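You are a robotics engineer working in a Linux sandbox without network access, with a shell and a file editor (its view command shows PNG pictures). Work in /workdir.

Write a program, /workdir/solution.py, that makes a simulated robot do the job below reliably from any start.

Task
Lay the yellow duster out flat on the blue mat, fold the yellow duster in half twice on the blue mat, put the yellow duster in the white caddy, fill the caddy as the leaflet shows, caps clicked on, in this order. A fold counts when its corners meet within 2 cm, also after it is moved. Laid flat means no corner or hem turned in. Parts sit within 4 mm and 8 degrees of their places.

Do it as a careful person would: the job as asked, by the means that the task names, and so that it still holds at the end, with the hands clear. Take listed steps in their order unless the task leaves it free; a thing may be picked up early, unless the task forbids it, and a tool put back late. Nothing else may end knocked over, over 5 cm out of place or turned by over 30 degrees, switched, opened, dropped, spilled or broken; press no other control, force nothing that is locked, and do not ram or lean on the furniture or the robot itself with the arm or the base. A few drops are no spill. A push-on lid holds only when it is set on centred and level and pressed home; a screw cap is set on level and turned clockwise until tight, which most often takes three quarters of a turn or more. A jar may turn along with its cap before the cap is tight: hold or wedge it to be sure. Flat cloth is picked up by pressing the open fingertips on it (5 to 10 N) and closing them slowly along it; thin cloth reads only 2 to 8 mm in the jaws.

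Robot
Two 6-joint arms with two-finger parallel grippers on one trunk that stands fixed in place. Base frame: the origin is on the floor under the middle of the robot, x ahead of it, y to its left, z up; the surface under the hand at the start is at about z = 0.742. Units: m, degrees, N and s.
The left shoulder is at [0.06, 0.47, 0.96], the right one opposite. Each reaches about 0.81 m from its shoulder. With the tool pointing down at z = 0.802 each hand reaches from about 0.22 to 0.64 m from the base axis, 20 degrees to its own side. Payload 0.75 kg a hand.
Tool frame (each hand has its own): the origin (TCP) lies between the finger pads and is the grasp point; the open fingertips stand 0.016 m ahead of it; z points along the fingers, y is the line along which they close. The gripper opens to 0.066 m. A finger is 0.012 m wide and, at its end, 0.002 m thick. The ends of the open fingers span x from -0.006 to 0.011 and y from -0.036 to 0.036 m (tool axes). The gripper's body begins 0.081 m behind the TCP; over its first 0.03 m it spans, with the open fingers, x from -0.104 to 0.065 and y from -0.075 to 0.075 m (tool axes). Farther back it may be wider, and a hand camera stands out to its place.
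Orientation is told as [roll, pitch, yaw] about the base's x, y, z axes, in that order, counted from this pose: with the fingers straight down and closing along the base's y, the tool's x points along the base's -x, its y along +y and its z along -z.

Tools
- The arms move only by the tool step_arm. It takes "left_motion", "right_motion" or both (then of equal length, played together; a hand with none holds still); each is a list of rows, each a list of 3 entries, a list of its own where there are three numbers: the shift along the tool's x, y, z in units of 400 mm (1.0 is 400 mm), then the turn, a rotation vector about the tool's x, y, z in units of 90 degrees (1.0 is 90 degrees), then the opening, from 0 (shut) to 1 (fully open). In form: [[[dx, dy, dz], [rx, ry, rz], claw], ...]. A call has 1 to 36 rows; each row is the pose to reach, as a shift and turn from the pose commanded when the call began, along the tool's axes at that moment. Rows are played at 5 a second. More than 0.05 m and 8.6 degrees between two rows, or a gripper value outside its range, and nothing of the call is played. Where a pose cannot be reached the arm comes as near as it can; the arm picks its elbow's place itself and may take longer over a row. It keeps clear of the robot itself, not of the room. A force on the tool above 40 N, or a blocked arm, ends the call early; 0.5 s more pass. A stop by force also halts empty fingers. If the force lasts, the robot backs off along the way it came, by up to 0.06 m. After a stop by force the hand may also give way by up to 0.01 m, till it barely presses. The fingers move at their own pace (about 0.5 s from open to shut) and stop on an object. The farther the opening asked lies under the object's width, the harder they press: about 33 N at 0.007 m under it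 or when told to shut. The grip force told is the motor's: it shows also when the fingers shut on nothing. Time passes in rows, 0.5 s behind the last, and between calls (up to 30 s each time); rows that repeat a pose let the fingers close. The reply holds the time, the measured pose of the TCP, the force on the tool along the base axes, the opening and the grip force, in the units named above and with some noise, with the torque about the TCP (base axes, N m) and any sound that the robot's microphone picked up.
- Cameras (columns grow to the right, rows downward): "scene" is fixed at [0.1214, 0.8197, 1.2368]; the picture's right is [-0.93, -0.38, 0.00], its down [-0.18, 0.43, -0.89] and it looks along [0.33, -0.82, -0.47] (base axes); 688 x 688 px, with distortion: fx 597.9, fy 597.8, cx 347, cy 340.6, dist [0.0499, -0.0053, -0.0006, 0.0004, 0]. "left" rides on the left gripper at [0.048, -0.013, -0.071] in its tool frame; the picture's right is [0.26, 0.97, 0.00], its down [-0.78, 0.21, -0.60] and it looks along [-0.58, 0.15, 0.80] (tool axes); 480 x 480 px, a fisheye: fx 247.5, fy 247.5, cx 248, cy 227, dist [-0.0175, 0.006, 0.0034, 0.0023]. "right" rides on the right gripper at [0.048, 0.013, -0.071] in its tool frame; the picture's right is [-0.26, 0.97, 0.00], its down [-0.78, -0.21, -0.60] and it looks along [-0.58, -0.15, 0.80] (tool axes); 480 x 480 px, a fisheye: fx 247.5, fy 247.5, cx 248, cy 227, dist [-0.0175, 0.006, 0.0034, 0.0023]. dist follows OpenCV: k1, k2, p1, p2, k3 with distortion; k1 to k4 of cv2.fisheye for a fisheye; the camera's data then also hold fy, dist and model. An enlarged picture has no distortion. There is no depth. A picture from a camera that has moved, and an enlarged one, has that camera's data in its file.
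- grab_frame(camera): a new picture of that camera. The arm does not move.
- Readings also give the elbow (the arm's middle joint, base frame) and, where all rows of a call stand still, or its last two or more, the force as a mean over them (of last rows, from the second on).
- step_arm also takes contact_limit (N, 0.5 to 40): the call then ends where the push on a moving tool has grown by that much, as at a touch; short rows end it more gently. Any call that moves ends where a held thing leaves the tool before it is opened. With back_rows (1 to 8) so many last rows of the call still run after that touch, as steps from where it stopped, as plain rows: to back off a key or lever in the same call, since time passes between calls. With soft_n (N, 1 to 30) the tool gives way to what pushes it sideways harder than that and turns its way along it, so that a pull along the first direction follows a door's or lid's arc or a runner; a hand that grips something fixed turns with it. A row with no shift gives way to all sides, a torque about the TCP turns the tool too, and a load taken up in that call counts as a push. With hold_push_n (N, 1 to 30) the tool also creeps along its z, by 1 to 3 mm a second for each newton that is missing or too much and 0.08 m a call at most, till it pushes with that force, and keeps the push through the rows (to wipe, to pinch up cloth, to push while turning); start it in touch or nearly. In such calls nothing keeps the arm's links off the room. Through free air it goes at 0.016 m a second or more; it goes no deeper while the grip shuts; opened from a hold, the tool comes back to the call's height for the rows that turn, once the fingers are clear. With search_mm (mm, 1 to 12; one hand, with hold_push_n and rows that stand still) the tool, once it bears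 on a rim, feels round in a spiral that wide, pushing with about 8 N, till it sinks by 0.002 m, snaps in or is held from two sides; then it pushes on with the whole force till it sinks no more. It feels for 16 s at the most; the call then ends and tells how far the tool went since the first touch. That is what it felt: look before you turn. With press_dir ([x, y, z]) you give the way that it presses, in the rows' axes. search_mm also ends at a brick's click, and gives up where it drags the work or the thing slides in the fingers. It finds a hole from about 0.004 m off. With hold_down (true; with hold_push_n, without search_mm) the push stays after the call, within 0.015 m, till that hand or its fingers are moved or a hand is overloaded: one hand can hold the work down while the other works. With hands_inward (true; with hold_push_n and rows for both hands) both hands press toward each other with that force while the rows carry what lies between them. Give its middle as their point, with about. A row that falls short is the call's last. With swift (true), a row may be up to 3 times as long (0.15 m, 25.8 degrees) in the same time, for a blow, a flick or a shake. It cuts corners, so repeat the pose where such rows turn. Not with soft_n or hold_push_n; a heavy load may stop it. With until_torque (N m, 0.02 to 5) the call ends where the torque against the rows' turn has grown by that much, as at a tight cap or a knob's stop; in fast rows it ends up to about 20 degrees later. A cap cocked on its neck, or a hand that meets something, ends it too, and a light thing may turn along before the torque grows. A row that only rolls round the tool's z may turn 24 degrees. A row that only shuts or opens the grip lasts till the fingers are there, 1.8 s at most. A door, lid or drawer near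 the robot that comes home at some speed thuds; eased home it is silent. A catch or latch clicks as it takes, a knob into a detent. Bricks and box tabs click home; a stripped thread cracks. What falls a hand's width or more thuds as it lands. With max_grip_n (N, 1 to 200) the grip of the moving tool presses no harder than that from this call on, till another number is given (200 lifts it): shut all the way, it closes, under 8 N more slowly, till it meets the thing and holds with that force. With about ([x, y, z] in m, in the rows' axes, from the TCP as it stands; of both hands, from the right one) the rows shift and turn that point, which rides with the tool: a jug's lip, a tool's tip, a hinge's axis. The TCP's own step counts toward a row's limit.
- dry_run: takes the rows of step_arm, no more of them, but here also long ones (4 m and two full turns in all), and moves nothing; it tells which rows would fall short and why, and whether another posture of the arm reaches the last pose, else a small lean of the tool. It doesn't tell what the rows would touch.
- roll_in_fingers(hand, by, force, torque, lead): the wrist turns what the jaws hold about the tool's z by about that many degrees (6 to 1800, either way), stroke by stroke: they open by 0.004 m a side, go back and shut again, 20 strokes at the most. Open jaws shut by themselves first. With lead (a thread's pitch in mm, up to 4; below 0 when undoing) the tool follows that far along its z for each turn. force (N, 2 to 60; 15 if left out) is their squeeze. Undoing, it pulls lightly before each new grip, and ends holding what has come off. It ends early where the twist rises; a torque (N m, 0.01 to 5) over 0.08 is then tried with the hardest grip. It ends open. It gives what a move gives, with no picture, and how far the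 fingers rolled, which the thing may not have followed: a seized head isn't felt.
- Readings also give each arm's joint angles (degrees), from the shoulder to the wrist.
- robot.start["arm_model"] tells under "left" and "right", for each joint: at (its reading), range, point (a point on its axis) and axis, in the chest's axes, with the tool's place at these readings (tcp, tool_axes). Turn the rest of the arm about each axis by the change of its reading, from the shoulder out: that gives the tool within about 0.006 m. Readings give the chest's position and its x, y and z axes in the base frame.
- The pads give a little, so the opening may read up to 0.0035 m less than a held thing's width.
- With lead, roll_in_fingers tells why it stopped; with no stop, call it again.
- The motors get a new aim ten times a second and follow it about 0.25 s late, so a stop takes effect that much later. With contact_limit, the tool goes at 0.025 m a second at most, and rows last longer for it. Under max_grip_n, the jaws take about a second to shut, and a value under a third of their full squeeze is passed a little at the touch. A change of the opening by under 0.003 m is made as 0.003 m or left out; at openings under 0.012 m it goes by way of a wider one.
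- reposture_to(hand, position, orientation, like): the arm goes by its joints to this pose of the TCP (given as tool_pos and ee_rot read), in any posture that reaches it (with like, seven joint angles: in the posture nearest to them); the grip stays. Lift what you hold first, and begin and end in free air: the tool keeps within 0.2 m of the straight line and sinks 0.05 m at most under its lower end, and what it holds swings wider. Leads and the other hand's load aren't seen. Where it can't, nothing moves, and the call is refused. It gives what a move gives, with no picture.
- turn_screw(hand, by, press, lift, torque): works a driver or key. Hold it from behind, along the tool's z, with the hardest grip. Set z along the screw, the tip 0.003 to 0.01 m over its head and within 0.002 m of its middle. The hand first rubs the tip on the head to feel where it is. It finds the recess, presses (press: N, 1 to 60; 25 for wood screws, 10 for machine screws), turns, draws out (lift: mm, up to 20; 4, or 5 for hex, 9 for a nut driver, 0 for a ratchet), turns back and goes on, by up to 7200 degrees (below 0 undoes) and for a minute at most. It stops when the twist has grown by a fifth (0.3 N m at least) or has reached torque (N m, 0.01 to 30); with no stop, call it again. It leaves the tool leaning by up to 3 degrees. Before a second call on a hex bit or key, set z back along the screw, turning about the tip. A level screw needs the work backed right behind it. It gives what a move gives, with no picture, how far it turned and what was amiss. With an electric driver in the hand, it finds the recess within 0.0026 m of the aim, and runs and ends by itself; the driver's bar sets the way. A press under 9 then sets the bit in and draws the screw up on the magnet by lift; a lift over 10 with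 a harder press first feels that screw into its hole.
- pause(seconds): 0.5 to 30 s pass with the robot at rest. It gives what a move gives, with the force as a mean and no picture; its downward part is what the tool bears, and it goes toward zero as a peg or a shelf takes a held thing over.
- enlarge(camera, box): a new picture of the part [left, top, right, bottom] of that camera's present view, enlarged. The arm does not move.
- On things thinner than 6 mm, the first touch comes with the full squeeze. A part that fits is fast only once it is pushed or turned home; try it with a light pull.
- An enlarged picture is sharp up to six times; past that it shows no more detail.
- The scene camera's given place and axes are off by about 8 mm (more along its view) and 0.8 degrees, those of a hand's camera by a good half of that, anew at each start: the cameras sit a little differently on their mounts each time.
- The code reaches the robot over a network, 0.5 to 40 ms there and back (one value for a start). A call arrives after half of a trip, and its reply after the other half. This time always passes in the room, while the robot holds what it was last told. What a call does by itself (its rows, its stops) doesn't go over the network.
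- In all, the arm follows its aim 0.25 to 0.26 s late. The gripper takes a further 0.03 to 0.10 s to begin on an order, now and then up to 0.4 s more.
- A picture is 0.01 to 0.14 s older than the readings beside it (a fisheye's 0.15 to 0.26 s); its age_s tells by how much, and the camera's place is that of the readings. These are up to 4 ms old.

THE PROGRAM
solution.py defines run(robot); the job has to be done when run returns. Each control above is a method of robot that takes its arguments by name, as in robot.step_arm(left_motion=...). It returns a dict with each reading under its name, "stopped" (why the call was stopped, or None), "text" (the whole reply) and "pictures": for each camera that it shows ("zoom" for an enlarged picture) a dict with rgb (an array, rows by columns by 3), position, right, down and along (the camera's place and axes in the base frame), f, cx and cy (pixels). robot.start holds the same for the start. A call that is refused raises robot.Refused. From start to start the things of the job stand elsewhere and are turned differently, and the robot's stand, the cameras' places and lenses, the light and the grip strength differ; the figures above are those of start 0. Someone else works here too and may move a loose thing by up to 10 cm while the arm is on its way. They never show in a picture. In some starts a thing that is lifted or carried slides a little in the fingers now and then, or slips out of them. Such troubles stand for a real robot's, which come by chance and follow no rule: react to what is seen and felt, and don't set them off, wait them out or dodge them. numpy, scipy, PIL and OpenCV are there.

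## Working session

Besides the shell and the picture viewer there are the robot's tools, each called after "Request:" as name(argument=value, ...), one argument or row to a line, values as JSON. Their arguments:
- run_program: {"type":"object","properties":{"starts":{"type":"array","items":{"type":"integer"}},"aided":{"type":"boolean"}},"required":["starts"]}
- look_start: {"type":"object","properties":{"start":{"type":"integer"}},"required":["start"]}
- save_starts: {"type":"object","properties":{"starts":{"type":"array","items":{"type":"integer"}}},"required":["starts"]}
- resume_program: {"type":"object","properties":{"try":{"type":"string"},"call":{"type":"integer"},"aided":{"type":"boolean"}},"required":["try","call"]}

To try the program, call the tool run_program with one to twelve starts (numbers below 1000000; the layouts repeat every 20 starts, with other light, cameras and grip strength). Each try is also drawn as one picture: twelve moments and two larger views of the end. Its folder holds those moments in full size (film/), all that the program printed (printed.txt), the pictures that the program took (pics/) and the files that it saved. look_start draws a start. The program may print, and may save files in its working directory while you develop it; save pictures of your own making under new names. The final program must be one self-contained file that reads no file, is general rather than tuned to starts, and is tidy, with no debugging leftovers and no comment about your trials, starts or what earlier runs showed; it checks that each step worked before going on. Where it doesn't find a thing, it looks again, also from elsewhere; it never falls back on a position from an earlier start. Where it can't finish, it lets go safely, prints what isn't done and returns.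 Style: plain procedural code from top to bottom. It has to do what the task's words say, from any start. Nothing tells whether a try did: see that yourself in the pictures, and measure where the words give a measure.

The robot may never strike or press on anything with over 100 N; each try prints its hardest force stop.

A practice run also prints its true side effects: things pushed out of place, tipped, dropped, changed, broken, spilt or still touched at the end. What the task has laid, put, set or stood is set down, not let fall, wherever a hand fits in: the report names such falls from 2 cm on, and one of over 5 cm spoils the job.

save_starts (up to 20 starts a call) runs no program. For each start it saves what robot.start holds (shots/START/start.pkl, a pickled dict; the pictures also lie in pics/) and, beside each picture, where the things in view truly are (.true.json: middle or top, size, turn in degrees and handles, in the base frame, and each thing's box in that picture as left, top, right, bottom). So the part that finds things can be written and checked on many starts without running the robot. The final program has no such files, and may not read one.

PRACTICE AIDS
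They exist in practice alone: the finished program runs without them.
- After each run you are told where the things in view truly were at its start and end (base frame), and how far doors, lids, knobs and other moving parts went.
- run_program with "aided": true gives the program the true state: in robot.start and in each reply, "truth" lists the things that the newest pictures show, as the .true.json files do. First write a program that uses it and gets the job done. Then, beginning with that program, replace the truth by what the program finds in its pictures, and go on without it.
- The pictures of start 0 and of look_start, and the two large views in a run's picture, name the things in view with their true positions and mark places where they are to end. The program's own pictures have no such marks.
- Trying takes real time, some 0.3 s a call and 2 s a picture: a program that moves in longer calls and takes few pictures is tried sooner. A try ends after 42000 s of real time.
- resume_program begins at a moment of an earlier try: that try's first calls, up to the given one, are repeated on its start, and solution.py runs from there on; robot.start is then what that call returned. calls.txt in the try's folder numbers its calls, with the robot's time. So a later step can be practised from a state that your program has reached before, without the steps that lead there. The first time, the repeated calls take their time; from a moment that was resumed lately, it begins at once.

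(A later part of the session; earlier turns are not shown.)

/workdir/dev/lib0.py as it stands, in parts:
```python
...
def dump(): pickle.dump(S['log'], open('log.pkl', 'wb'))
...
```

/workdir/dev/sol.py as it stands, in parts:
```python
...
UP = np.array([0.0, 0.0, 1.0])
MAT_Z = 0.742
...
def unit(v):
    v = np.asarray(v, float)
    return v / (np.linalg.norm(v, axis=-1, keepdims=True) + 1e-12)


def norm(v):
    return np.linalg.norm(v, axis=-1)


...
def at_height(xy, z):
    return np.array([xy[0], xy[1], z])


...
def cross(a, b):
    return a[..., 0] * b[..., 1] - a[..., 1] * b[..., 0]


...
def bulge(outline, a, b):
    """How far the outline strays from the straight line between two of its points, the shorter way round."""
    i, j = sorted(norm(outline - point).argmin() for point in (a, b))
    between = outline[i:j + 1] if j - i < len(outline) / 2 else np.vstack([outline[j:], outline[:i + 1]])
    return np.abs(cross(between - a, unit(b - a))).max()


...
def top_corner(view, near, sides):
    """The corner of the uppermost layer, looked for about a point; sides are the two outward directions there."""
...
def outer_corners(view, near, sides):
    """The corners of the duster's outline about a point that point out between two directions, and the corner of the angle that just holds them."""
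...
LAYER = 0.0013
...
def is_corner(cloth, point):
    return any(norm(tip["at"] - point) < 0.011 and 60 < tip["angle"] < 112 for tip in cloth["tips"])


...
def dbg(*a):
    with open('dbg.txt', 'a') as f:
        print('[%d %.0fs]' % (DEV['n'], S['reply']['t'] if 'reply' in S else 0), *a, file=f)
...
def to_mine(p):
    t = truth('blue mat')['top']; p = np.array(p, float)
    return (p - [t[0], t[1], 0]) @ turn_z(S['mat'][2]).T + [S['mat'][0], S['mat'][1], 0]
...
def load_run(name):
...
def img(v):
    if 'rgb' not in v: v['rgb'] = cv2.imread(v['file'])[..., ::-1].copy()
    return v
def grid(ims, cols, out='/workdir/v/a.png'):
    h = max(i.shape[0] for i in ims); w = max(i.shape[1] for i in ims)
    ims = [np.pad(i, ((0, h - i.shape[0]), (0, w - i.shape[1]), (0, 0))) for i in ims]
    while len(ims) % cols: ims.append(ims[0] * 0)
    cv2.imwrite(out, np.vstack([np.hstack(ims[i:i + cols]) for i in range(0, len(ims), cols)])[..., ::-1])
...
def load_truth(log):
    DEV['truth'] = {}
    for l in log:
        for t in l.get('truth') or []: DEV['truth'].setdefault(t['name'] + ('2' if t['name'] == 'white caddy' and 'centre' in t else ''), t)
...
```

View /workdir/v/a.png

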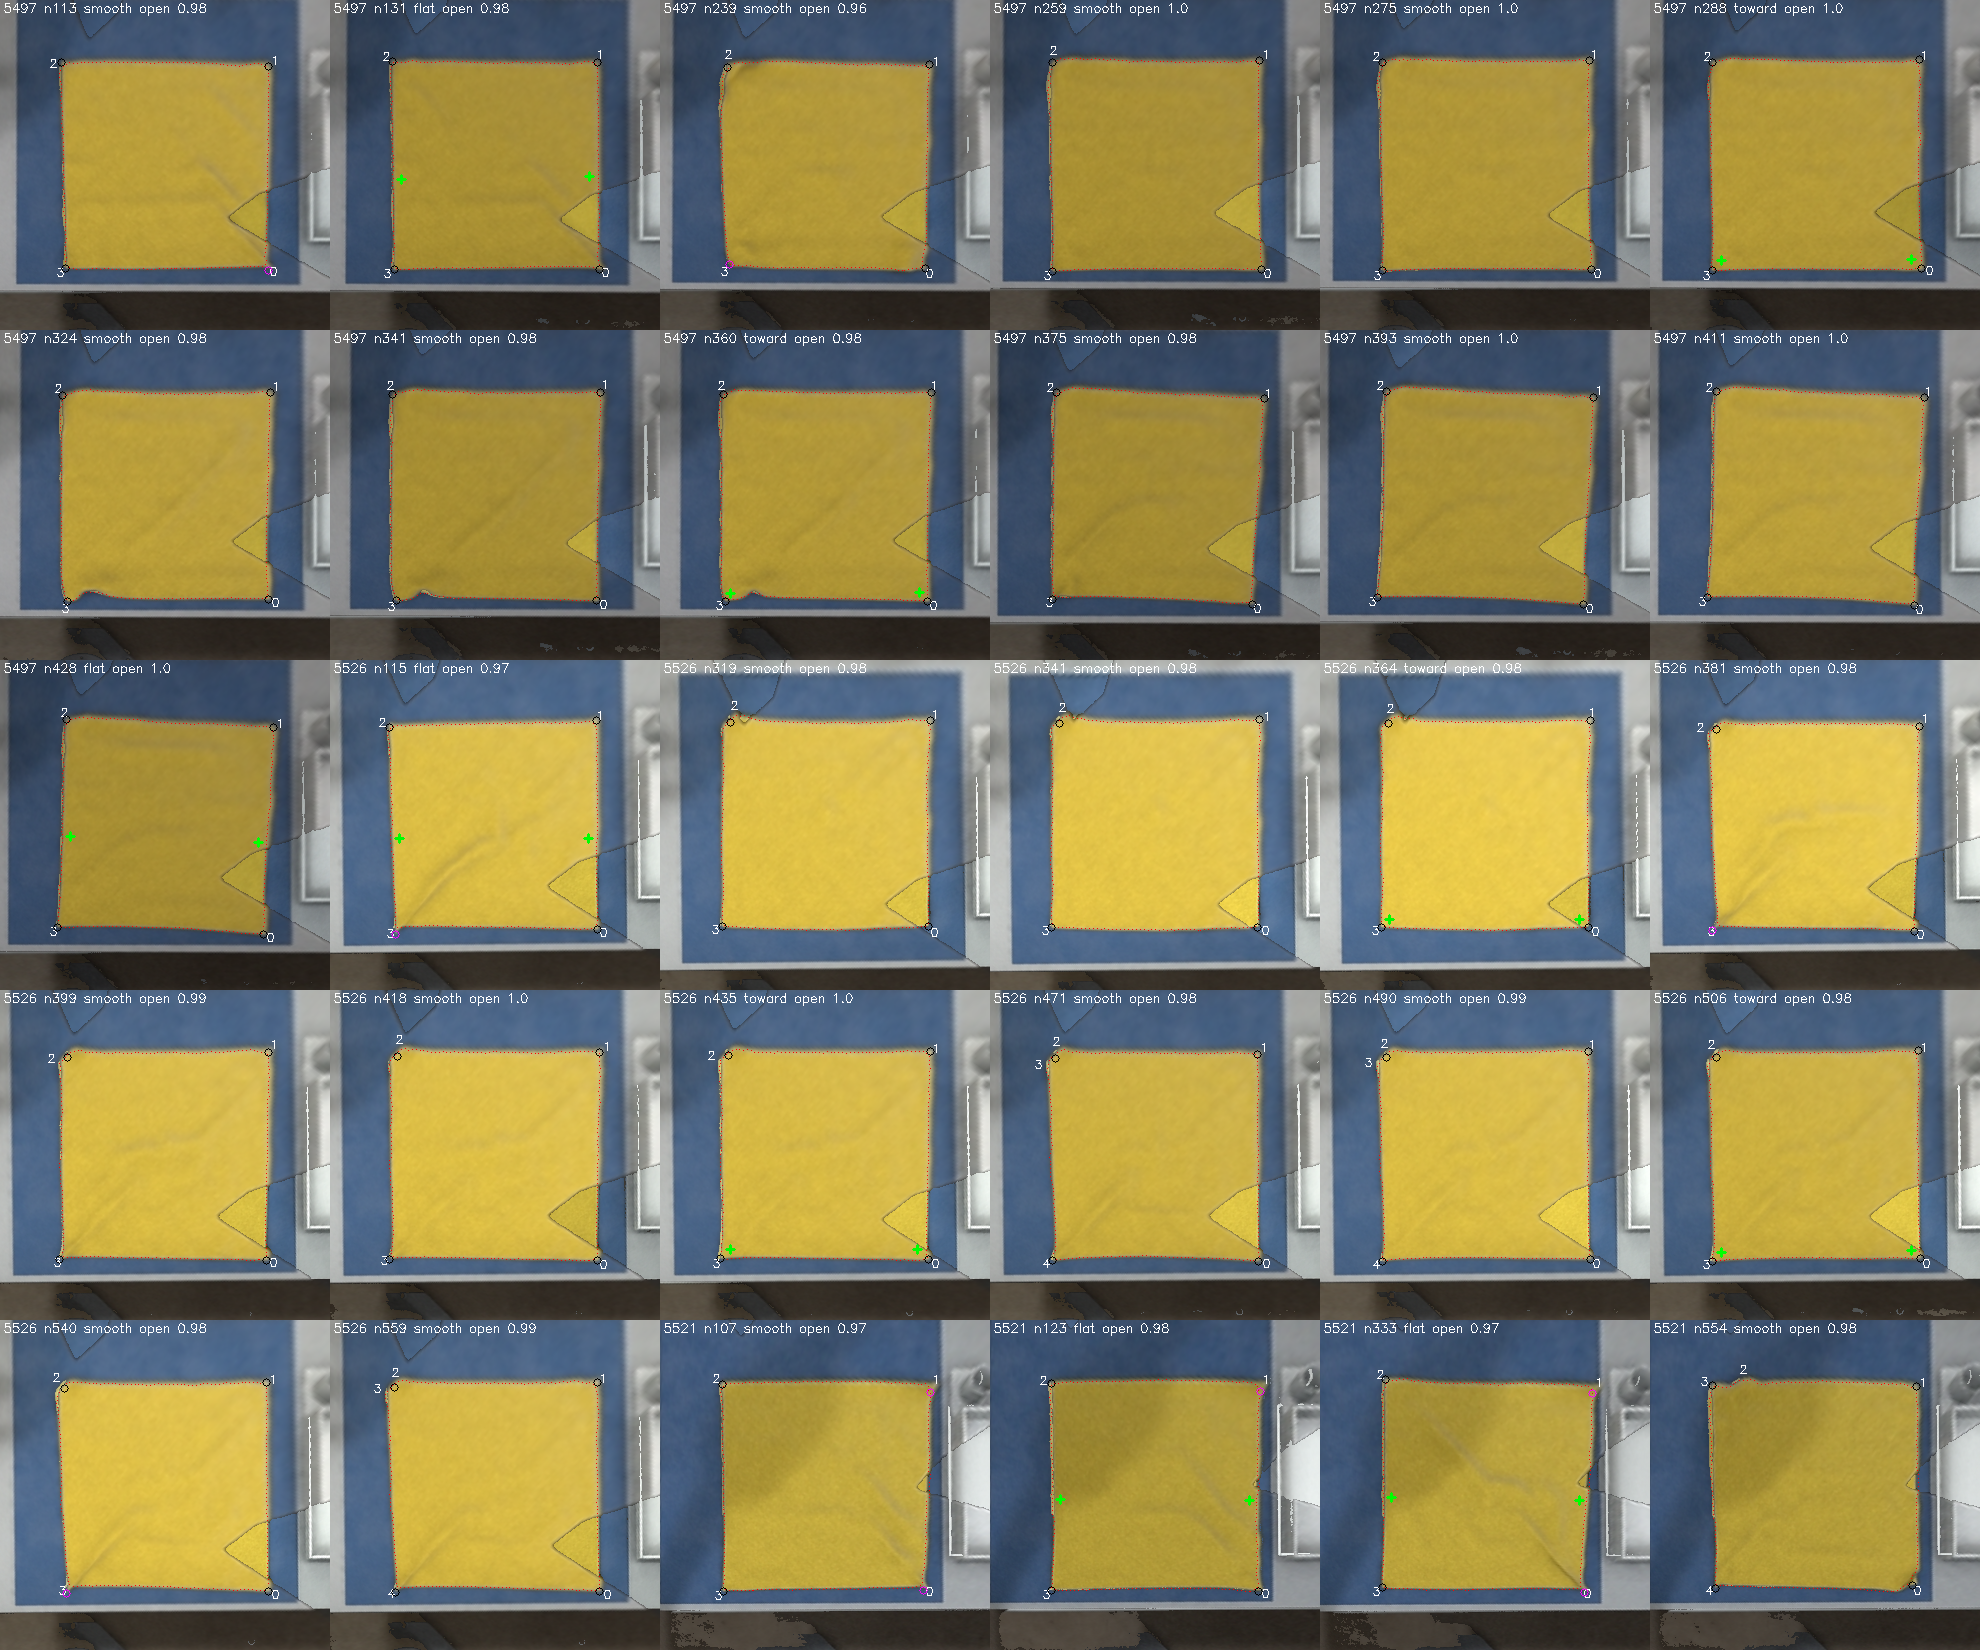

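```bash
cd /workdir; cat > dev/stat38.py <<'E'
import sys,glob,os
sys.path.insert(0,'/workdir/dev')
from sol import *
import matplotlib
rows=[]
def ideal(outline,k):
    i=norm(outline-k).argmin(); ahead=np.roll(outline,-i,0); behind=np.roll(ahead[::-1],1,0)
    (p,a),(q,b)=[(s[16:30].mean(0),unit(s[36:50].mean(0)-s[16:30].mean(0))) for s in (ahead,behind)]
    return p+a*cross(q-p,b)/cross(a,b)
for d in sorted(sum([glob.glob('/workdir/runs/'+p) for p in sys.argv[1:]],[])):
    for f in sorted(glob.glob(d+'/cloth_*.pkl')):
        c=pickle.load(open(f,'rb'))
        if c['tag'] not in('flat','smooth','toward') or 'true' not in c or c['share']<0.975 or 'corners' not in c: continue
        K=c['corners']; T=np.array([c['true'][norm(c['true'][:,:2]-k).argmin()] for k in K])
        for i,k in enumerate(K):
            I=ideal(c['outline'],k); tip=min(c['tips'],key=lambda tip:norm(tip['at']-k))
            inward=unit(K.mean(0)-k)
            rows.append((norm(c['outline']-I).min()*1000,(T[i,:2]-I)@inward*1000,(T[i,:2]-c['outline'][norm(c['outline']-I).argmin()])@inward*1000,tip['angle'],is_corner(c,k),(T[i,2]-MAT_Z)*1000,norm(T[i]-T[i-1])*1000,norm(T[i]-T[(i+1)%4])*1000,f))
pickle.dump(rows,open('/tmp/r38.pkl','wb'))
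E
sed -i '/matplotlib/d' dev/stat38.py; python3 dev/stat38.py '04[1-5]_*' '061_*'; python3 - <<'E'
import pickle,numpy as np
R=pickle.load(open('/tmp/r38.pkl','rb')); print(len(R))
print('gap trueinset trueinside angle iscorner z sides')
for r in sorted(R,key=lambda r:-r[1])[:45]: print(*[round(float(x)) for x in r[:8]],r[8][14:])
print()
for r in sorted([r for r in R if not r[4]],key=lambda r:r[0])[:70]: print(*[round(float(x)) for x in r[:8]],r[8][14:])
A=np.array([r[:8] for r in R],float); print(np.percentile(A,[50,80,90,95,98],axis=0).round(1))
E
```

```text
1024
gap trueinset trueinside angle iscorner z sides
24 45 22 148 0 1 284 287 044_start5509/cloth_0469.pkl
17 39 23 112 0 1 285 279 043_start5263/cloth_0170.pkl
18 33 16 145 0 27 302 288 045_start5523/cloth_0098.pkl
6 29 24 100 1 1 288 271 043_start5263/cloth_0152.pkl
17 25 8 141 0 1 296 300 045_start5523/cloth_0578.pkl
12 25 13 122 0 1 298 296 061_start5561/cloth_0187.pkl
16 23 7 125 0 1 289 299 045_start5523/cloth_0546.pkl
15 22 7 131 0 1 294 300 045_start5523/cloth_0562.pkl
18 22 5 134 0 10 310 291 044_start5303/cloth_0155.pkl
8 20 12 108 1 1 292 277 061_start5561/cloth_0248.pkl
11 20 9 111 1 1 289 309 045_start5522/cloth_0106.pkl
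8 20 13 106 1 15 310 302 041_start4560/cloth_0474.pkl
4 20 15 107 1 2 301 277 061_start5561/cloth_0277.pkl
6 20 14 103 1 1 305 277 061_start5561/cloth_0262.pkl
12 19 7 123 0 1 300 304 045_start5550/cloth_0525.pkl
16 19 3 120 0 11 308 311 044_start5426/cloth_0370.pkl
21 19 -2 118 0 2 307 311 045_start5522/cloth_0295.pkl
11 19 9 108 1 5 308 306 045_start5526/cloth_0522.pkl
12 19 7 121 0 1 300 302 045_start5550/cloth_0509.pkl
10 19 8 107 1 16 303 306 061_start5572/cloth_0351.pkl
14 17 4 129 0 2 308 308 045_start5526/cloth_0435.pkl
12 17 6 128 0 1 307 309 045_start5526/cloth_0506.pkl
12 17 6 103 1 15 308 301 044_start5303/cloth_0178.pkl
13 17 4 127 0 2 308 309 045_start5526/cloth_0490.pkl
9 17 8 105 1 16 295 315 061_start5561/cloth_0155.pkl
12 16 5 128 0 3 308 304 045_start5526/cloth_0381.pkl
13 16 3 110 1 10 309 313 044_start5426/cloth_0390.pkl
7 16 9 98 1 16 300 313 061_start5561/cloth_0139.pkl
12 16 4 127 0 2 308 308 045_start5526/cloth_0418.pkl
6 16 10 84 1 23 312 299 061_start5566/cloth_0394.pkl
5 16 12 106 1 26 287 267 061_start5564/cloth_0140.pkl
12 16 4 123 0 2 304 310 045_start5526/cloth_0319.pkl
8 16 8 92 1 21 309 300 061_start5561/cloth_0424.pkl
13 16 3 123 0 3 305 310 045_start5526/cloth_0341.pkl
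17 16 -1 119 0 1 302 311 061_start5566/cloth_0123.pkl
12 16 4 121 0 2 307 308 045_start5526/cloth_0471.pkl
7 16 9 95 1 16 299 313 061_start5561/cloth_0125.pkl
11 16 4 116 0 5 308 311 045_start5526/cloth_0540.pkl
12 16 4 126 0 5 309 311 045_start5526/cloth_0559.pkl
12 16 4 101 1 13 316 305 061_start5560/cloth_0134.pkl
15 16 1 107 1 1 305 314 045_start5528/cloth_0202.pkl
10 16 6 99 1 25 300 311 061_start5564/cloth_0268.pkl
12 15 3 117 0 2 307 309 045_start5526/cloth_0364.pkl
8 15 7 101 1 19 306 287 061_start5564/cloth_0140.pkl
12 15 4 129 0 2 306 307 045_start5526/cloth_0399.pkl

1 -10 -11 46 0 7 315 301 043_start5232/cloth_0139.pkl
3 5 2 116 0 9 312 311 042_start4821/cloth_0110.pkl
3 8 5 112 0 13 311 306 045_start5523/cloth_0117.pkl
6 4 -2 113 0 1 311 309 041_start4686/cloth_0143.pkl
6 3 -3 113 0 11 307 312 044_start5303/cloth_0405.pkl
7 10 3 107 0 13 314 311 042_start4863/cloth_0106.pkl
7 4 -3 112 0 1 311 312 044_start5303/cloth_0213.pkl
7 9 1 116 0 4 291 317 044_start5303/cloth_0155.pkl
8 6 -1 127 0 3 303 313 044_start5303/cloth_0196.pkl
8 2 -6 110 0 2 314 314 061_start5563/cloth_0379.pkl
8 6 -2 114 0 13 307 316 041_start4581/cloth_0142.pkl
9 7 -1 113 0 3 301 313 044_start5303/cloth_0178.pkl
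10 8 -2 114 0 1 313 305 041_start4729/cloth_0251.pkl
10 9 -1 113 0 1 315 309 041_start4729/cloth_0270.pkl
10 4 -6 113 0 1 315 309 045_start5532/cloth_0123.pkl
11 6 -4 117 0 1 315 307 061_start5561/cloth_0155.pkl
11 10 -1 127 0 7 308 299 044_start5497/cloth_0239.pkl
11 16 4 116 0 5 308 311 045_start5526/cloth_0540.pkl
12 16 4 126 0 5 309 311 045_start5526/cloth_0559.pkl
12 16 4 121 0 2 307 308 045_start5526/cloth_0471.pkl
12 17 6 128 0 1 307 309 045_start5526/cloth_0506.pkl
12 15 4 129 0 2 306 307 045_start5526/cloth_0399.pkl
12 16 5 128 0 3 308 304 045_start5526/cloth_0381.pkl
12 19 7 121 0 1 300 302 045_start5550/cloth_0509.pkl
12 11 -1 115 0 1 311 305 045_start5521/cloth_0600.pkl
12 15 3 117 0 2 307 309 045_start5526/cloth_0364.pkl
12 25 13 122 0 1 298 296 061_start5561/cloth_0187.pkl
12 8 -4 120 0 1 309 315 043_start5052/cloth_0111.pkl
12 16 4 127 0 2 308 308 045_start5526/cloth_0418.pkl
12 16 4 123 0 2 304 310 045_start5526/cloth_0319.pkl
12 19 7 123 0 1 300 304 045_start5550/cloth_0525.pkl
13 13 0 112 0 2 307 311 044_start5404/cloth_0115.pkl
13 11 -2 117 0 7 300 316 043_start5179/cloth_0100.pkl
13 17 4 127 0 2 308 309 045_start5526/cloth_0490.pkl
13 16 3 123 0 3 305 310 045_start5526/cloth_0341.pkl
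13 10 -3 119 0 1 316 314 044_start5497/cloth_0341.pkl
13 11 -2 120 0 3 308 304 045_start5521/cloth_0572.pkl
13 11 -2 116 0 1 310 305 045_start5521/cloth_0585.pkl
13 11 -2 119 0 1 315 316 044_start5497/cloth_0275.pkl
14 11 -3 120 0 1 316 313 044_start5497/cloth_0324.pkl
14 7 -5 115 0 -1 310 305 043_start5263/cloth_0106.pkl
14 5 -9 128 0 2 307 295 061_start5564/cloth_0159.pkl
14 17 4 129 0 2 308 308 045_start5526/cloth_0435.pkl
14 14 1 126 0 8 312 310 045_start5520/cloth_0274.pkl
14 10 -4 116 0 1 316 314 044_start5497/cloth_0411.pkl
14 11 -4 120 0 1 316 313 044_start5497/cloth_0393.pkl
15 13 -2 116 0 1 316 314 044_start5497/cloth_0360.pkl
15 11 -4 118 0 1 315 317 044_start5497/cloth_0259.pkl
15 22 7 131 0 1 294 300 045_start5523/cloth_0562.pkl
15 13 -3 120 0 1 316 314 044_start5497/cloth_0375.pkl
15 12 -4 121 0 1 315 316 044_start5497/cloth_0288.pkl
15 14 -2 129 0 1 304 313 061_start5566/cloth_0141.pkl
16 23 7 125 0 1 289 299 045_start5523/cloth_0546.pkl
16 10 -6 118 0 1 313 316 061_start5561/cloth_0125.pkl
16 19 3 120 0 11 308 311 044_start5426/cloth_0370.pkl
17 39 23 112 0 1 285 279 043_start5263/cloth_0170.pkl
17 16 -1 119 0 1 302 311 061_start5566/cloth_0123.pkl
17 14 -3 128 0 1 314 304 044_start5497/cloth_0304.pkl
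17 25 8 141 0 1 296 300 045_start5523/cloth_0578.pkl
18 33 16 145 0 27 302 288 045_start5523/cloth_0098.pkl
18 22 5 134 0 10 310 291 044_start5303/cloth_0155.pkl
19 14 -4 143 0 10 299 302 045_start5521/cloth_0554.pkl
21 19 -2 118 0 2 307 311 045_start5522/cloth_0295.pkl
24 45 22 148 0 1 284 287 044_start5509/cloth_0469.pkl
[[ 3.800e+00  1.000e-01 -3.600e+00  9.360e+01  1.000e+00  3.000e+00
   3.123e+02  3.123e+02]
 [ 6.900e+00  5.400e+00 -1.100e+00  1.017e+02  1.000e+00  1.000e+01
   3.156e+02  3.156e+02]
 [ 9.400e+00  9.800e+00  2.400e+00  1.074e+02  1.000e+00  1.300e+01
   3.170e+02  3.170e+02]
 [ 1.200e+01  1.390e+01  5.200e+00  1.138e+02  1.000e+00  1.500e+01
   3.171e+02  3.171e+02]
 [ 1.430e+01  1.740e+01  8.200e+00  1.231e+02  1.000e+00  1.800e+01
   3.181e+02  3.181e+02]]
```

```bash
cd /workdir; cat > dev/stat39.py <<'E'
import sys,glob,os
sys.path.insert(0,'/workdir/dev')
from sol import *
rows=[]
for d in sorted(sum([glob.glob('/workdir/runs/'+p) for p in sys.argv[1:]],[])):
    fs=sorted(glob.glob(d+'/cloth_*.pkl')); prev=None
    for f in fs:
        c=pickle.load(open(f,'rb')); p,prev=prev,c['tag']
        if p!='smooth' or 'true' not in c or c['share']<0.98 or 'corners' not in c: continue
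        K=c['corners']; T=np.array([c['true'][norm(c['true'][:,:2]-k).argmin()] for k in K])
        L=norm(K-np.roll(K,1,0))*1000; TL=norm(T-np.roll(T,1,0))*1000; TD=norm(T-np.roll(T,2,0))[:2]*1000; D=norm(K-np.roll(K,2,0))[:2]*1000
        tips=[min(c['tips'],key=lambda tip:norm(tip['at']-k)) for k in K]
        b=np.array([bulge(c['outline'],a,b) for a,b in zip(K,np.roll(K,1,0))])*1000
        rows.append((TL.min(),TD.min(),c['open']*100,L.min(),b.max(),(L-b).min(),max(t['angle'] for t in tips),min(t['angle'] for t in tips),max(norm(t['at']-k) for t,k in zip(tips,K))*1000,D.min(),c['share']*100,f[14:]))
A=np.array([r[:-1] for r in rows]); print(len(A))
bad=(A[:,0]<299)
def rep(name,ok): print(name,'accept good %d/%d bad %d/%d'%((ok&~bad).sum(),(~bad).sum(),(ok&bad).sum(),bad.sum()), np.sort(A[ok,0])[:8].round())
old=(A[:,3]>299)&(A[:,4]<12)&(A[:,6]<112)&(A[:,7]>60)&(A[:,8]<11)
rep('old',old); rep('old+298',old&(A[:,3]-A[:,4]>298))
for ang in (112,118,122,130,180):
  for t in (296,298,300):
    rep('ang %d L-b %d'%(ang,t),(A[:,3]-A[:,4]>t)&(A[:,4]<12)&(A[:,6]<ang))
for t in (298,300,302,304): rep('same side %d'%t,(A[:,5]>t)&(A[:,4]<12)&(A[:,6]<122))
for r in sorted(rows)[:32]: print(*[round(x) for x in r[:-1]],r[-1])
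E
python3 dev/stat39.py '04[1-5]_*' '061_*'
```

```text
173
old accept good 102/153 bad 5/20 [277. 283. 289. 290. 293. 300. 301. 302.]
old+298 accept good 92/153 bad 0/20 [300. 301. 302. 303. 303. 304. 304. 305.]
ang 112 L-b 296 accept good 102/153 bad 1/20 [293. 300. 301. 302. 303. 303. 303. 303.]
ang 112 L-b 298 accept good 94/153 bad 0/20 [300. 301. 302. 303. 303. 304. 304. 305.]
ang 112 L-b 300 accept good 84/153 bad 0/20 [301. 303. 303. 304. 305. 305. 306. 306.]
ang 118 L-b 296 accept good 113/153 bad 1/20 [293. 300. 300. 301. 301. 302. 303. 303.]
ang 118 L-b 298 accept good 101/153 bad 0/20 [300. 301. 302. 303. 303. 304. 304. 305.]
ang 118 L-b 300 accept good 90/153 bad 0/20 [301. 303. 303. 304. 305. 305. 305. 306.]
ang 122 L-b 296 accept good 120/153 bad 1/20 [293. 300. 300. 300. 301. 301. 302. 303.]
ang 122 L-b 298 accept good 107/153 bad 0/20 [300. 301. 302. 303. 303. 304. 304. 304.]
ang 122 L-b 300 accept good 95/153 bad 0/20 [301. 303. 303. 304. 305. 305. 305. 306.]
ang 130 L-b 296 accept good 130/153 bad 1/20 [293. 300. 300. 300. 300. 301. 301. 302.]
ang 130 L-b 298 accept good 117/153 bad 0/20 [300. 300. 301. 302. 303. 303. 303. 304.]
ang 130 L-b 300 accept good 104/153 bad 0/20 [300. 301. 303. 303. 303. 304. 305. 305.]
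ang 180 L-b 296 accept good 130/153 bad 1/20 [293. 300. 300. 300. 300. 301. 301. 302.]
ang 180 L-b 298 accept good 117/153 bad 0/20 [300. 300. 301. 302. 303. 303. 303. 304.]
ang 180 L-b 300 accept good 104/153 bad 0/20 [300. 301. 303. 303. 303. 304. 305. 305.]
same side 298 accept good 116/153 bad 2/20 [289. 293. 300. 300. 300. 301. 302. 303.]
same side 300 accept good 106/153 bad 1/20 [289. 300. 301. 302. 303. 303. 304. 304.]
same side 302 accept good 90/153 bad 0/20 [301. 302. 303. 303. 304. 305. 305. 306.]
same side 304 accept good 71/153 bad 0/20 [301. 303. 303. 305. 306. 306. 306. 307.]
271 395 96 283 20 266 100 83 8 434 98 043_start5263/cloth_0152.pkl
277 417 97 301 15 286 107 90 8 444 101 061_start5561/cloth_0262.pkl
277 412 97 303 8 296 107 86 10 444 101 061_start5561/cloth_0277.pkl
279 399 97 279 29 273 112 85 6 424 99 043_start5263/cloth_0170.pkl
283 418 98 302 10 295 101 85 8 434 100 045_start5538/cloth_0457.pkl
284 410 99 304 12 292 148 95 7 435 103 044_start5509/cloth_0469.pkl
288 420 97 299 15 296 108 92 9 436 100 044_start5281/cloth_0164.pkl
289 411 98 305 10 301 106 77 7 441 101 041_start4560/cloth_0474.pkl
289 426 97 303 18 285 125 84 10 439 99 045_start5523/cloth_0546.pkl
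290 421 96 302 11 298 110 86 6 436 98 044_start5426/cloth_0390.pkl
291 434 97 290 18 272 134 101 6 443 102 044_start5303/cloth_0155.pkl
293 427 96 281 11 279 96 86 5 426 98 045_start5532/cloth_0476.pkl
293 421 95 304 7 298 107 90 9 436 99 041_start4602/cloth_0373.pkl
293 436 96 295 6 291 112 89 6 434 98 061_start5569/cloth_0260.pkl
294 425 97 306 15 295 131 91 14 441 100 045_start5523/cloth_0562.pkl
295 428 95 295 11 283 128 87 7 424 99 061_start5564/cloth_0159.pkl
296 426 96 286 8 281 106 87 6 422 98 045_start5532/cloth_0456.pkl
296 426 98 305 12 298 141 95 16 441 100 045_start5523/cloth_0578.pkl
298 430 94 303 13 290 118 74 9 439 100 061_start5561/cloth_0125.pkl
299 430 94 303 16 287 103 67 8 443 101 061_start5561/cloth_0139.pkl
300 436 98 306 10 299 117 82 8 442 101 043_start5179/cloth_0100.pkl
300 417 99 305 7 301 121 93 8 439 102 045_start5550/cloth_0509.pkl
300 417 100 308 7 303 123 87 10 442 102 045_start5550/cloth_0525.pkl
300 433 98 305 12 293 103 86 6 448 104 061_start5561/cloth_0424.pkl
300 432 100 307 8 298 103 95 6 436 101 045_start5523/cloth_0136.pkl
301 431 97 311 10 304 101 94 8 443 101 061_start5564/cloth_0178.pkl
301 432 98 308 11 297 113 96 8 439 102 044_start5303/cloth_0178.pkl
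302 434 99 302 17 294 119 84 7 438 102 061_start5566/cloth_0123.pkl
302 439 96 300 6 296 107 78 5 435 98 061_start5572/cloth_0161.pkl
302 438 97 304 5 303 104 84 8 434 99 045_start5538/cloth_0134.pkl
303 434 100 313 6 307 107 84 7 448 101 061_start5572/cloth_0351.pkl
303 438 98 311 5 306 100 89 7 447 102 045_start5521/cloth_0123.pkl
```

```bash
cd /workdir; awk '/T FLAT/{c++} c==1' runs/061_start5564/dbg.txt | grep -v STOP | head -22 | cut -c1-230; echo; awk '/T FLAT/{c++} c==2' runs/061_start5577/dbg.txt | grep -v STOP | head -22 | cut -c1-230; echo;  awk '/T FLAT/{c++} c==1' runs/061_start5561/dbg.txt | grep -v STOP | head -42 | cut -c1-230; cat dev/plyshow.py
```

```text
[178 293s] T FLAT 0.97 [301, 313, 312, 312, 431, 444] [[660, -150, 14], [360, -128, 1], [388, 185, 7], [699, 159, 8]]

[171 280s] CHECKPOINT FLAT0 171
[175 289s] nip ('l', 18, -91, 0.0024, 16.5, [-3.0, 1.0, -7.0]) ('r', 18, 89, 0.0024, 16.0, [-4.0, -1.0, -6.0])
[177 294s] P hang w 0.0024 f 16.9 F [4.3, -6.0, 0.2] miss [-2.3, 0.5, 0.7]
[177 294s] T hang 0.11 [317, 41, 313, 33, 319, 315] [[256, 95, 48], [244, -222, 57], [262, -223, 20], [274, 90, 21]]
[179 297s] P down w 0.0024 f 16.6 F [-8.3, 5.3, 1.2] miss [1.6, -0.2, 3.2]
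[179 297s] T down 0.53 [317, 32, 317, 28, 319, 318] [[346, 95, 4], [349, -222, 4], [317, -223, 1], [318, 94, 1]]
[185 302s] T FOLD1 0.55 [317, 32, 317, 28, 319, 318] [[346, 95, 4], [349, -222, 5], [317, -223, 1], [318, 94, 1]]
[185 302s] CHECKPOINT FOLD10 185
[185 302s] SIZE [180, 319] 0.564
[187 305s] read l [349.0, 94.0] rim [-31.0, -1.0] [[-30.0, -2.0]]
[188 305s] read r [349.0, -224.0] rim [-33.0, -0.0] [[-32.0, 0.0]]
[188 305s] T even0 0.55 [317, 32, 317, 28, 319, 318] [[346, 95, 4], [349, -222, 5], [317, -223, 1], [318, 94, 1]]
[195 313s] stroked ('l', [-30.0, -7.0], [-1.0, -1.0], -1, 1) ('r', [-34.0, -8.0], [-0.0, 0.0], 0, 1)
[197 315s] read l [319.0, 90.0] rim [-1.0, 5.0] []
[198 315s] read r [315.0, -227.0] rim [-0.0, 1.0] []
[198 315s] T even1 0.51 [317, 6, 318, 5, 314, 321] [[318, 91, 4], [321, -226, 4], [317, -223, 1], [318, 95, 1]]
[201 318s] T ALIGNED 0.51 [317, 6, 318, 5, 314, 321] [[318, 91, 4], [321, -226, 4], [317, -223, 1], [318, 95, 1]]
[201 318s] CHECKPOINT ALIGNED0 201
[201 318s] SIZE [162, 323] 0.518
[203 321s] hem [ 0.3129 -0.0654] [ 0.471  -0.0637] bare 4
[209 328s] stroked ('l', [6.0, -0.0], [0.0, 0.0], 1, 0)
[211 330s] hem [ 0.3129 -0.0654] [ 0.471  -0.0637] bare 8

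[277 441s] T FLAT 0.97 [309, 315, 277, 301, 436, 412] [[359, 231, 12], [668, 223, 11], [653, -91, 1], [377, -69, 2]]
import sys,glob,os,re
sys.path.insert(0,'/workdir/dev')
from sol import *
# plan views of close-ups: plyshow.py pattern tag camera n cols [skip]; true corners digits 1..4 = bottom..top
pat,tag,cam,n,cols=sys.argv[1],sys.argv[2],sys.argv[3],int(sys.argv[4]),int(sys.argv[5]); skip=int(sys.argv[6]) if len(sys.argv)>6 else 0
first=os.environ.get('FIRST'); ims=[]
for d in sorted(sum([glob.glob('/workdir/runs/'+p) for p in pat.split(',')],[])):
    log,views=load_run(os.path.basename(d)); load_truth(log)
    orders=[(int(m[1]),eval(m[2])) for m in re.finditer(r'\[(\d+) \d+s\] ORDER (.*)',open(d+'/dbg.txt').read())]; last=-99
    for v in views:
        if v.get('tag')==tag and cam in (v['camera'],'both'):
            skipit=first and v['n']-last<15; last=v['n']
            if skipit: continue
            img(v); C=to_mine([t for t in v['truth'] if t['name']=='yellow duster'][0]['own_corners'])[[o for k,o in orders if k<v['n']][-1]]
            c,sides=v['at'],v['sides']; s=np.sign(sides[1][1]); g=np.linspace(0.07,-0.025,n)
            P=np.stack([*np.meshgrid(c[0]+g,c[1]-s*g[::-int(s)],indexing='ij'),np.full((n,n),c[2])],-1)
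            im=np.ascontiguousarray(sample(v['rgb'],project(v,P)))
            px=lambda p:(int((P[0,0,1]-p[1])/0.095*n),int((P[0,0,0]-p[0])/0.095*n))
            if v['top'] is not None: cv2.drawMarker(im,px(v['top']),(255,0,0),0,11)
            for o in v['lower']: cv2.circle(im,px(o),4,(255,255,255),1)
            for i,p in enumerate(C):
                q=px(on_plane(v,project(v,p),c[2])[0]); cv2.circle(im,q,1,(0,0,0),-1); cv2.putText(im,str(i+1),(q[0]+2,q[1]-2),0,0.4,(0,0,0),1)
            cv2.putText(im,'%s n%d'%(d[-4:],v['n']),(3,12),0,0.42,(255,255,255),1); ims.append(im)
print(len(ims)); grid(ims[skip:skip+cols*(1300//n)],cols)
```

```bash
cd /workdir; awk '/CHECKPOINT FLAT0/{c++} c==1' runs/061_start5564/dbg.txt | grep -v STOP | head -16 | cut -c1-230; echo; awk '/CHECKPOINT FLAT1/{c++} c==1' runs/061_start5577/dbg.txt | grep -v STOP | head -16 | cut -c1-230; echo;  awk '/CHECKPOINT FLAT0/{c++} c==1' runs/061_start5561/dbg.txt | grep -v STOP | head -36 | cut -c1-230; python3 - <<'E'
import sys,glob
sys.path.insert(0,'/workdir/dev')
from sol import *
ims=[]
for r,lo,hi in (('061_start5564',178,200),('061_start5577',420,470),('061_start5561',277,330)):
    log,views=load_run(r)
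    for f in sorted(glob.glob('runs/%s/snap_*.png'%r)+glob.glob('runs/%s/peek_*.png'%r),key=lambda f:f[-8:]):
        if lo<=int(f[-8:-4])<=hi: ims.append(cv2.resize(cv2.imread(f)[...,::-1],(300,300)))
    k=0
    for v in views:
        if lo<=v['n']<=hi and v.get('tag')=='ply2' and k<3: ims.append(cv2.resize(img(v)['rgb'],(300,300),interpolation=cv2.INTER_AREA)); k+=1
    while len(ims)%8: ims.append(ims[0]*0)
grid(ims,8)
E
```

```text
[178 293s] CHECKPOINT FLAT0 178
[182 302s] nip ('l', 18, -96, 0.0021, 17.6, [-1.0, 4.0, -7.0]) ('r', 18, 84, 0.0021, 18.1, [-4.0, -2.0, -8.0])
[184 308s] P hang w 0.0021 f 17.7 F [3.7, -6.5, -1.2] miss [1.1, 1.7, -1.0]
[184 308s] T hang 0.14 [74, 311, 65, 310, 322, 312] [[285, -180, 28], [228, -172, 75], [248, 138, 67], [273, 129, 8]]
[186 311s] P down w 0.0021 f 18.0 F [-8.7, 3.6, 2.1] miss [3.5, 2.3, 3.1]
[186 311s] T down 0.53 [45, 314, 64, 318, 330, 311] [[321, -185, 1], [364, -172, 4], [369, 142, 8], [306, 133, 1]]
[192 317s] T FOLD1 0.56 [44, 313, 64, 318, 329, 311] [[321, -185, 1], [363, -172, 4], [369, 141, 10], [306, 133, 1]]
[192 317s] CHECKPOINT FOLD10 192
[192 317s] SIZE [190, 329] 0.587
[194 320s] read l [374.0, 137.0] rim [-68.0, -5.0] [[-68.0, -7.0]]
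[195 320s] read r [321.0, -184.0] rim [-3.0, 1.0] []
[195 320s] T even0 0.56 [44, 313, 64, 318, 329, 311] [[321, -185, 1], [363, -172, 4], [369, 141, 10], [306, 133, 1]]
[198 323s] T ALIGNED 0.56 [44, 313, 64, 318, 329, 311] [[321, -185, 1], [363, -172, 4], [369, 141, 10], [306, 133, 1]]
[198 323s] CHECKPOINT ALIGNED0 198
[198 323s] VERDICT False
[198 323s] STEP 0 None 0.588 [191.0, 317.0, 172.0, 319.0] [1, 1, 1, 1] (0.56, [44, 313, 64, 318, 329, 311])

[449 721s] CHECKPOINT FLAT1 449
[453 730s] nip ('l', 18, -83, 0.0022, 17.1, [-1.0, 4.0, -7.0]) ('r', 18, 97, 0.0024, 17.6, [-1.0, -1.0, -6.0])
[455 736s] P hang w 0.0022 f 17.4 F [4.3, -6.6, 0.2] miss [-0.4, 1.2, -0.3]
[455 736s] T hang 0.11 [81, 309, 66, 311, 324, 312] [[273, -218, 4], [226, -210, 69], [246, 98, 68], [263, 93, 4]]
[457 739s] P down w 0.0022 f 16.7 F [-7.6, 4.2, 1.2] miss [3.0, 0.5, 1.9]
[457 739s] T down 0.56 [64, 310, 62, 317, 323, 316] [[297, -219, 3], [360, -212, 12], [362, 98, 8], [300, 98, 1]]
[463 744s] T FOLD1 0.58 [65, 309, 62, 317, 322, 316] [[296, -219, 2], [360, -212, 11], [362, 97, 7], [300, 98, 1]]
[463 744s] CHECKPOINT FOLD11 463
[463 744s] SIZE [193, 322] 0.619
[465 748s] read l [300.0, 96.0] rim [-0.0, 1.0] []
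[466 748s] read r [360.0, -211.0] rim [-65.0, -8.0] [[-64.0, -8.0]]
[466 748s] T even0 0.58 [65, 309, 62, 317, 322, 316] [[296, -219, 2], [360, -212, 11], [362, 97, 7], [300, 98, 1]]
[469 750s] T ALIGNED 0.58 [65, 309, 62, 317, 322, 316] [[296, -219, 2], [360, -212, 11], [362, 97, 7], [300, 98, 1]]
[469 750s] CHECKPOINT ALIGNED1 469
[469 750s] VERDICT False
[470 753s] T END 0.58 [65, 309, 62, 317, 322, 316] [[296, -219, 2], [360, -212, 11], [362, 97, 7], [300, 98, 1]]

[277 441s] CHECKPOINT FLAT0 277
[281 450s] nip ('l', 18, -92, 0.0021, 18.2, [-3.0, 2.0, -6.0]) ('r', 12, 88, 0.0024, 17.0, [-2.0, -4.0, -9.0])
[283 455s] P hang w 0.0021 f 17.8 F [4.9, -2.3, -1.1] miss [0.7, 2.3, -0.8]
[283 455s] T hang 0.09 [42, 315, 58, 302, 316, 307] [[295, 236, 53], [324, 237, 23], [314, -78, 20], [310, -65, 76]]
[285 458s] P down w 0.0021 f 17.9 F [-7.2, 2.6, 1.4] miss [1.0, 0.1, 1.2]
[285 458s] T down 0.5 [37, 319, 53, 304, 317, 312] [[409, 235, 17], [376, 239, 1], [379, -80, 5], [431, -68, 3]]
[291 463s] T FOLD1 0.54 [37, 319, 54, 303, 317, 311] [[409, 235, 17], [376, 239, 1], [379, -80, 5], [431, -67, 3]]
[291 463s] CHECKPOINT FOLD10 291
[291 463s] SIZE [183, 321] 0.579
[293 467s] read l [412.0, 239.0] rim [-37.0, 1.0] [[-35.0, 0.0]]
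[294 467s] read r [421.0, -69.0] rim [-42.0, -10.0] [[-39.0, -10.0]]
[294 467s] T even0 0.54 [37, 319, 54, 303, 317, 311] [[409, 235, 17], [376, 239, 1], [379, -80, 5], [431, -67, 3]]
[301 476s] stroked ('l', [-35.0, -5.0], [1.0, 1.0], 0, 1) ('r', [-36.0, -16.0], [1.0, -1.0], 0, 0)
[303 478s] read l [371.0, 227.0] rim [0.0, 12.0] [[4.0, 11.0]]
[304 478s] read r [380.0, -80.0] rim [-2.0, -8.0] []
[304 478s] T even1 0.51 [20, 319, 17, 302, 306, 315] [[370, 226, 15], [375, 239, 1], [379, -80, 3], [395, -75, 3]]
[312 486s] stroked ('l', [5.0, 7.0], [-1.0, -3.0], -1, 1) ('r', [-0.0, -7.0], [0.0, -1.0], 0, 1)
[314 488s] read l [373.0, 227.0] rim [-1.0, 12.0] [[2.0, 11.0]]
[315 488s] read r [380.0, -80.0] rim [-1.0, -7.0] []
[315 488s] T even2 0.51 [20, 319, 16, 303, 306, 316] [[372, 226, 16], [375, 239, 1], [379, -80, 3], [394, -76, 3]]
[320 495s] stroked ('l', [3.0, 6.0], [1.0, -1.0], 0, 0) ('r', [0.0, -7.0], [1.0, -1.0], 0, 0)
[322 496s] read l [375.0, 228.0] rim [-3.0, 12.0] [[0.0, 11.0]]
[323 496s] read r [380.0, -81.0] rim [-2.0, -7.0] []
[323 496s] T even3 0.51 [19, 318, 16, 303, 306, 315] [[373, 226, 16], [375, 238, 1], [379, -80, 4], [394, -76, 3]]
[328 502s] stroked ('r', [0.0, -7.0], [1.0, 0.0], 0, 0)
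[330 503s] read r [381.0, -78.0] rim [-1.0, -12.0] []
[330 503s] T even4 0.51 [26, 319, 13, 303, 301, 320] [[363, 220, 15], [375, 239, 1], [379, -80, 3], [392, -81, 1]]
[335 509s] stroked ('r', [-1.0, -10.0], [-1.0, 1.0], 0, 1)
[337 510s] read r [381.0, -87.0] rim [-2.0, -12.0] []
[337 510s] T even5 0.52 [39, 318, 16, 300, 293, 324] [[350, 211, 14], [375, 238, 1], [379, -80, 2], [394, -85, 1]]
[340 513s] T ALIGNED 0.52 [39, 318, 16, 300, 293, 324] [[350, 211, 14], [375, 238, 1], [379, -80, 2], [394, -85, 1]]
[340 513s] CHECKPOINT ALIGNED0 340
[340 513s] SIZE [172, 340] 0.552
[340 513s] VERDICT False
[340 513s] STEP 0 None 0.552 [168.0, 301.0, 155.0, 323.0] [1, 0, 1, 1] (0.52, [39, 318, 16, 300, 293, 324])
[340 513s] T step 0.52 [39, 318, 16, 300, 293, 324] [[350, 211, 14], [375, 238, 1], [379, -80, 2], [394, -85, 1]]
```

View /workdir/v/a.png

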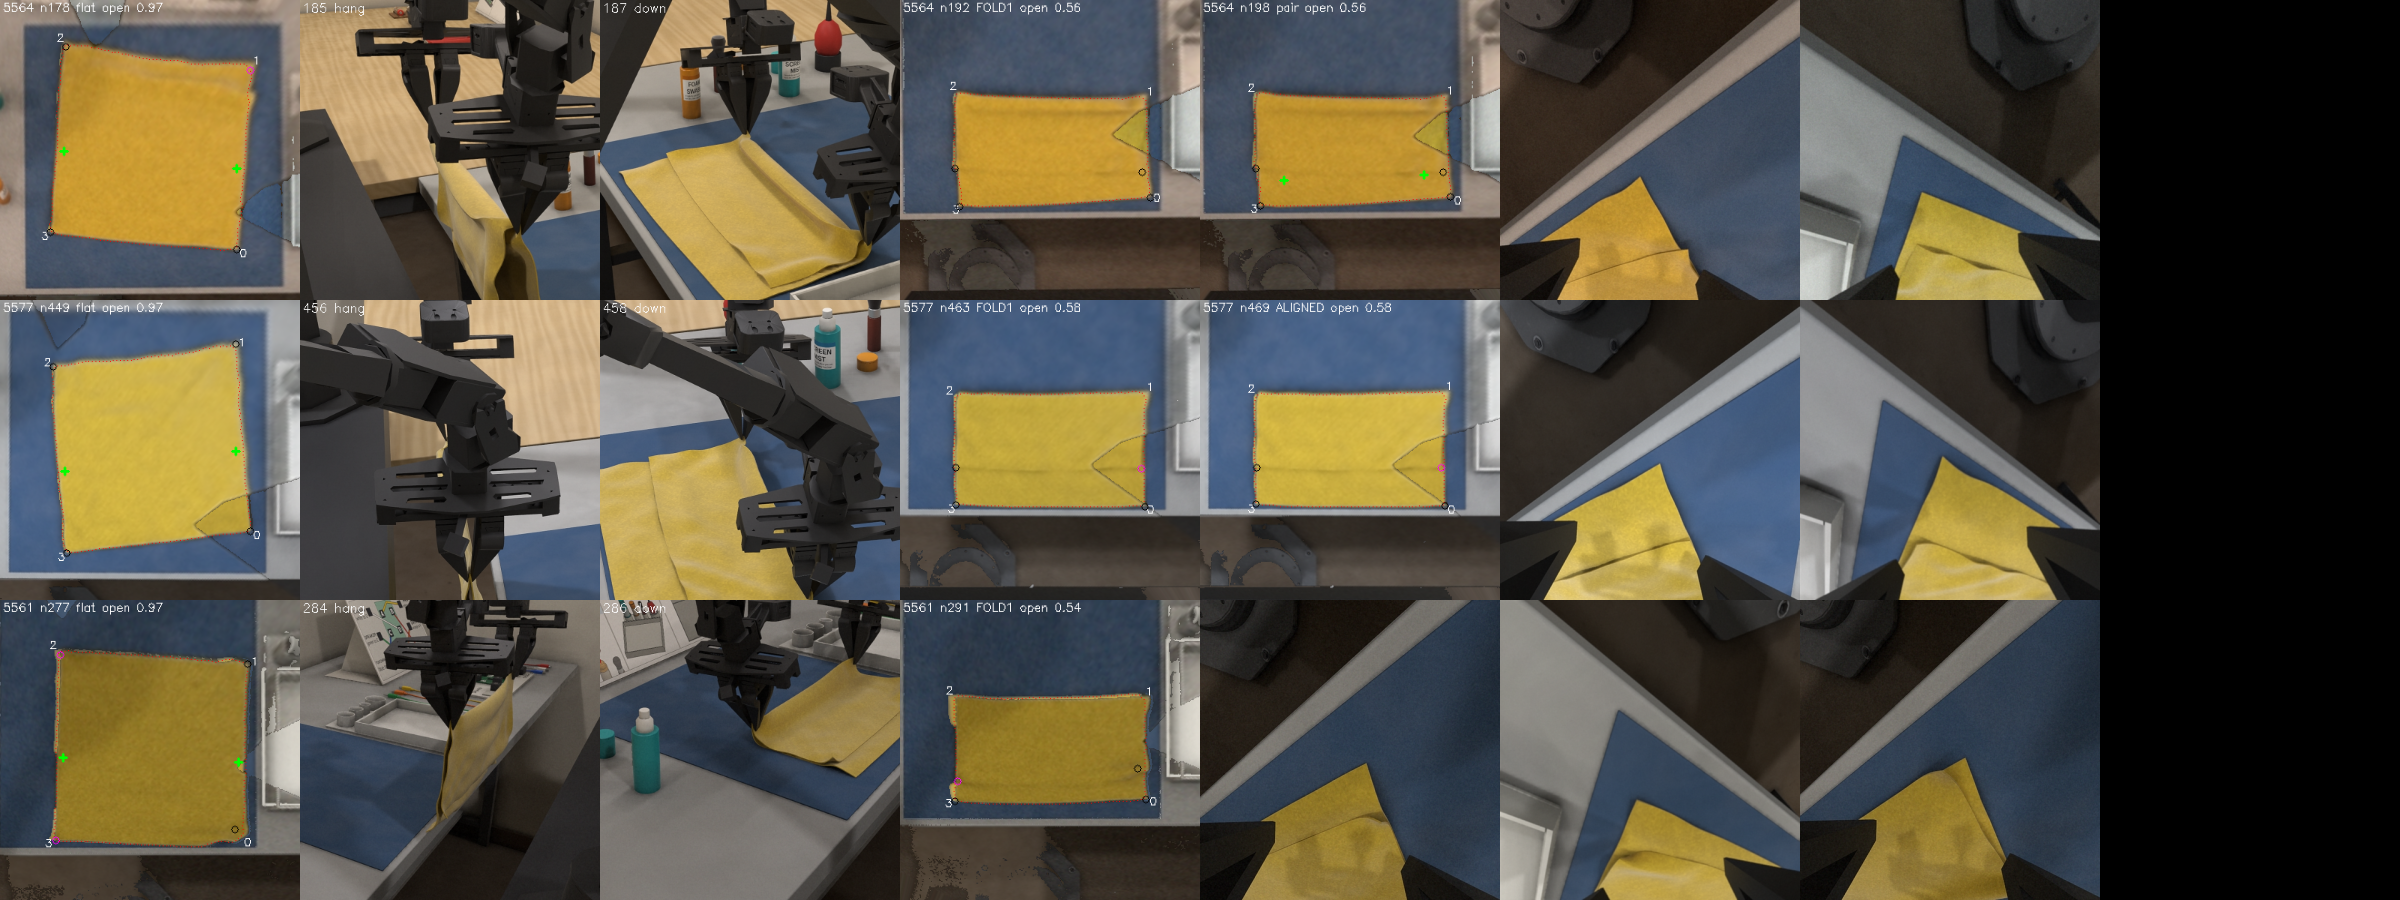

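```bash
cd /workdir; cat > dev/stat40.py <<'E'
import sys,glob,os,re
sys.path.insert(0,'/workdir/dev')
from sol import *
for d in sorted(sum([glob.glob('/workdir/runs/'+p) for p in sys.argv[1:]],[])):
    log,views=load_run(os.path.basename(d)); load_truth(log); txt=open(d+'/dbg.txt').read()
    for m in re.finditer(r'\[(\d+) \d+s\] CHECKPOINT FOLD1\d\n.*SIZE \[(\d+)',txt):
        n,depth=int(m[1]),int(m[2])/1000
        o=[eval(x[2]) for x in re.finditer(r'\[(\d+) \d+s\] ORDER (.*)',txt) if int(x[1])<n][-1]
        s='%s %d depth %d'%(d[-13:-10]+d[-5:],n,depth*1000)
        for v in [v for v in views if n<v['n']<n+5 and v.get('tag')=='ply2'][:2]:
            img(v); C=to_mine([t for t in v['truth'] if t['name']=='yellow duster'][0]['own_corners'])[o]
            T,B=(C[0],C[1]) if norm(C[1,:2]-v['at'][:2])<0.1 else (C[3],C[2])
            s+=' | %s short %d:'%(v['camera'][0],(T-B)[0]*1000)
            for back in (0,max(0,2*(depth-0.163)-0.02),max(0,2*(depth-0.163)-0.03)):
                at=v['at']-at_height(back*v['sides'][0],0); top=top_corner(v,at,v['sides'])
                outer,rim=outer_corners(v,at-LAYER*UP,v['sides'])
                s+=' %d>%s%s'%(back*1000,None if top is None else '%d,%d'%tuple((top-T[:2])*1000),'' if top is None or [p for p in outer if norm(p-top)>0.007] else '!')
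        print(s)
E
python3 dev/stat40.py '061_*' '045_*'
```

```text
(no output)
```

```bash
cd /workdir; grep -A1 "CHECKPOINT FOLD1" runs/061_start5564/dbg.txt; sed -i 's/CHECKPOINT FOLD1\\d\\n.\*SIZE/CHECKPOINT FOLD1\\d\\n.*SIZE/' dev/stat40.py; grep -n "finditer" dev/stat40.py | head -1; python3 - <<'E'
import re
txt=open('/workdir/runs/061_start5564/dbg.txt').read()
print(re.findall(r'\[(\d+) \d+s\] CHECKPOINT FOLD1\d\n.*SIZE \[(\d+)',txt))
E
python3 dev/stat40.py '061_*'; ls runs | tail -3
```

```text
[192 317s] CHECKPOINT FOLD10 192
[192 317s] SIZE [190, 329] 0.587
--
[301 498s] CHECKPOINT FOLD11 301
[301 498s] SIZE [191, 330] 0.589
6:    for m in re.finditer(r'\[(\d+) \d+s\] CHECKPOINT FOLD1\d\n.*SIZE \[(\d+)',txt):
[]
061_start5574
061_start5577
061_start5578
```

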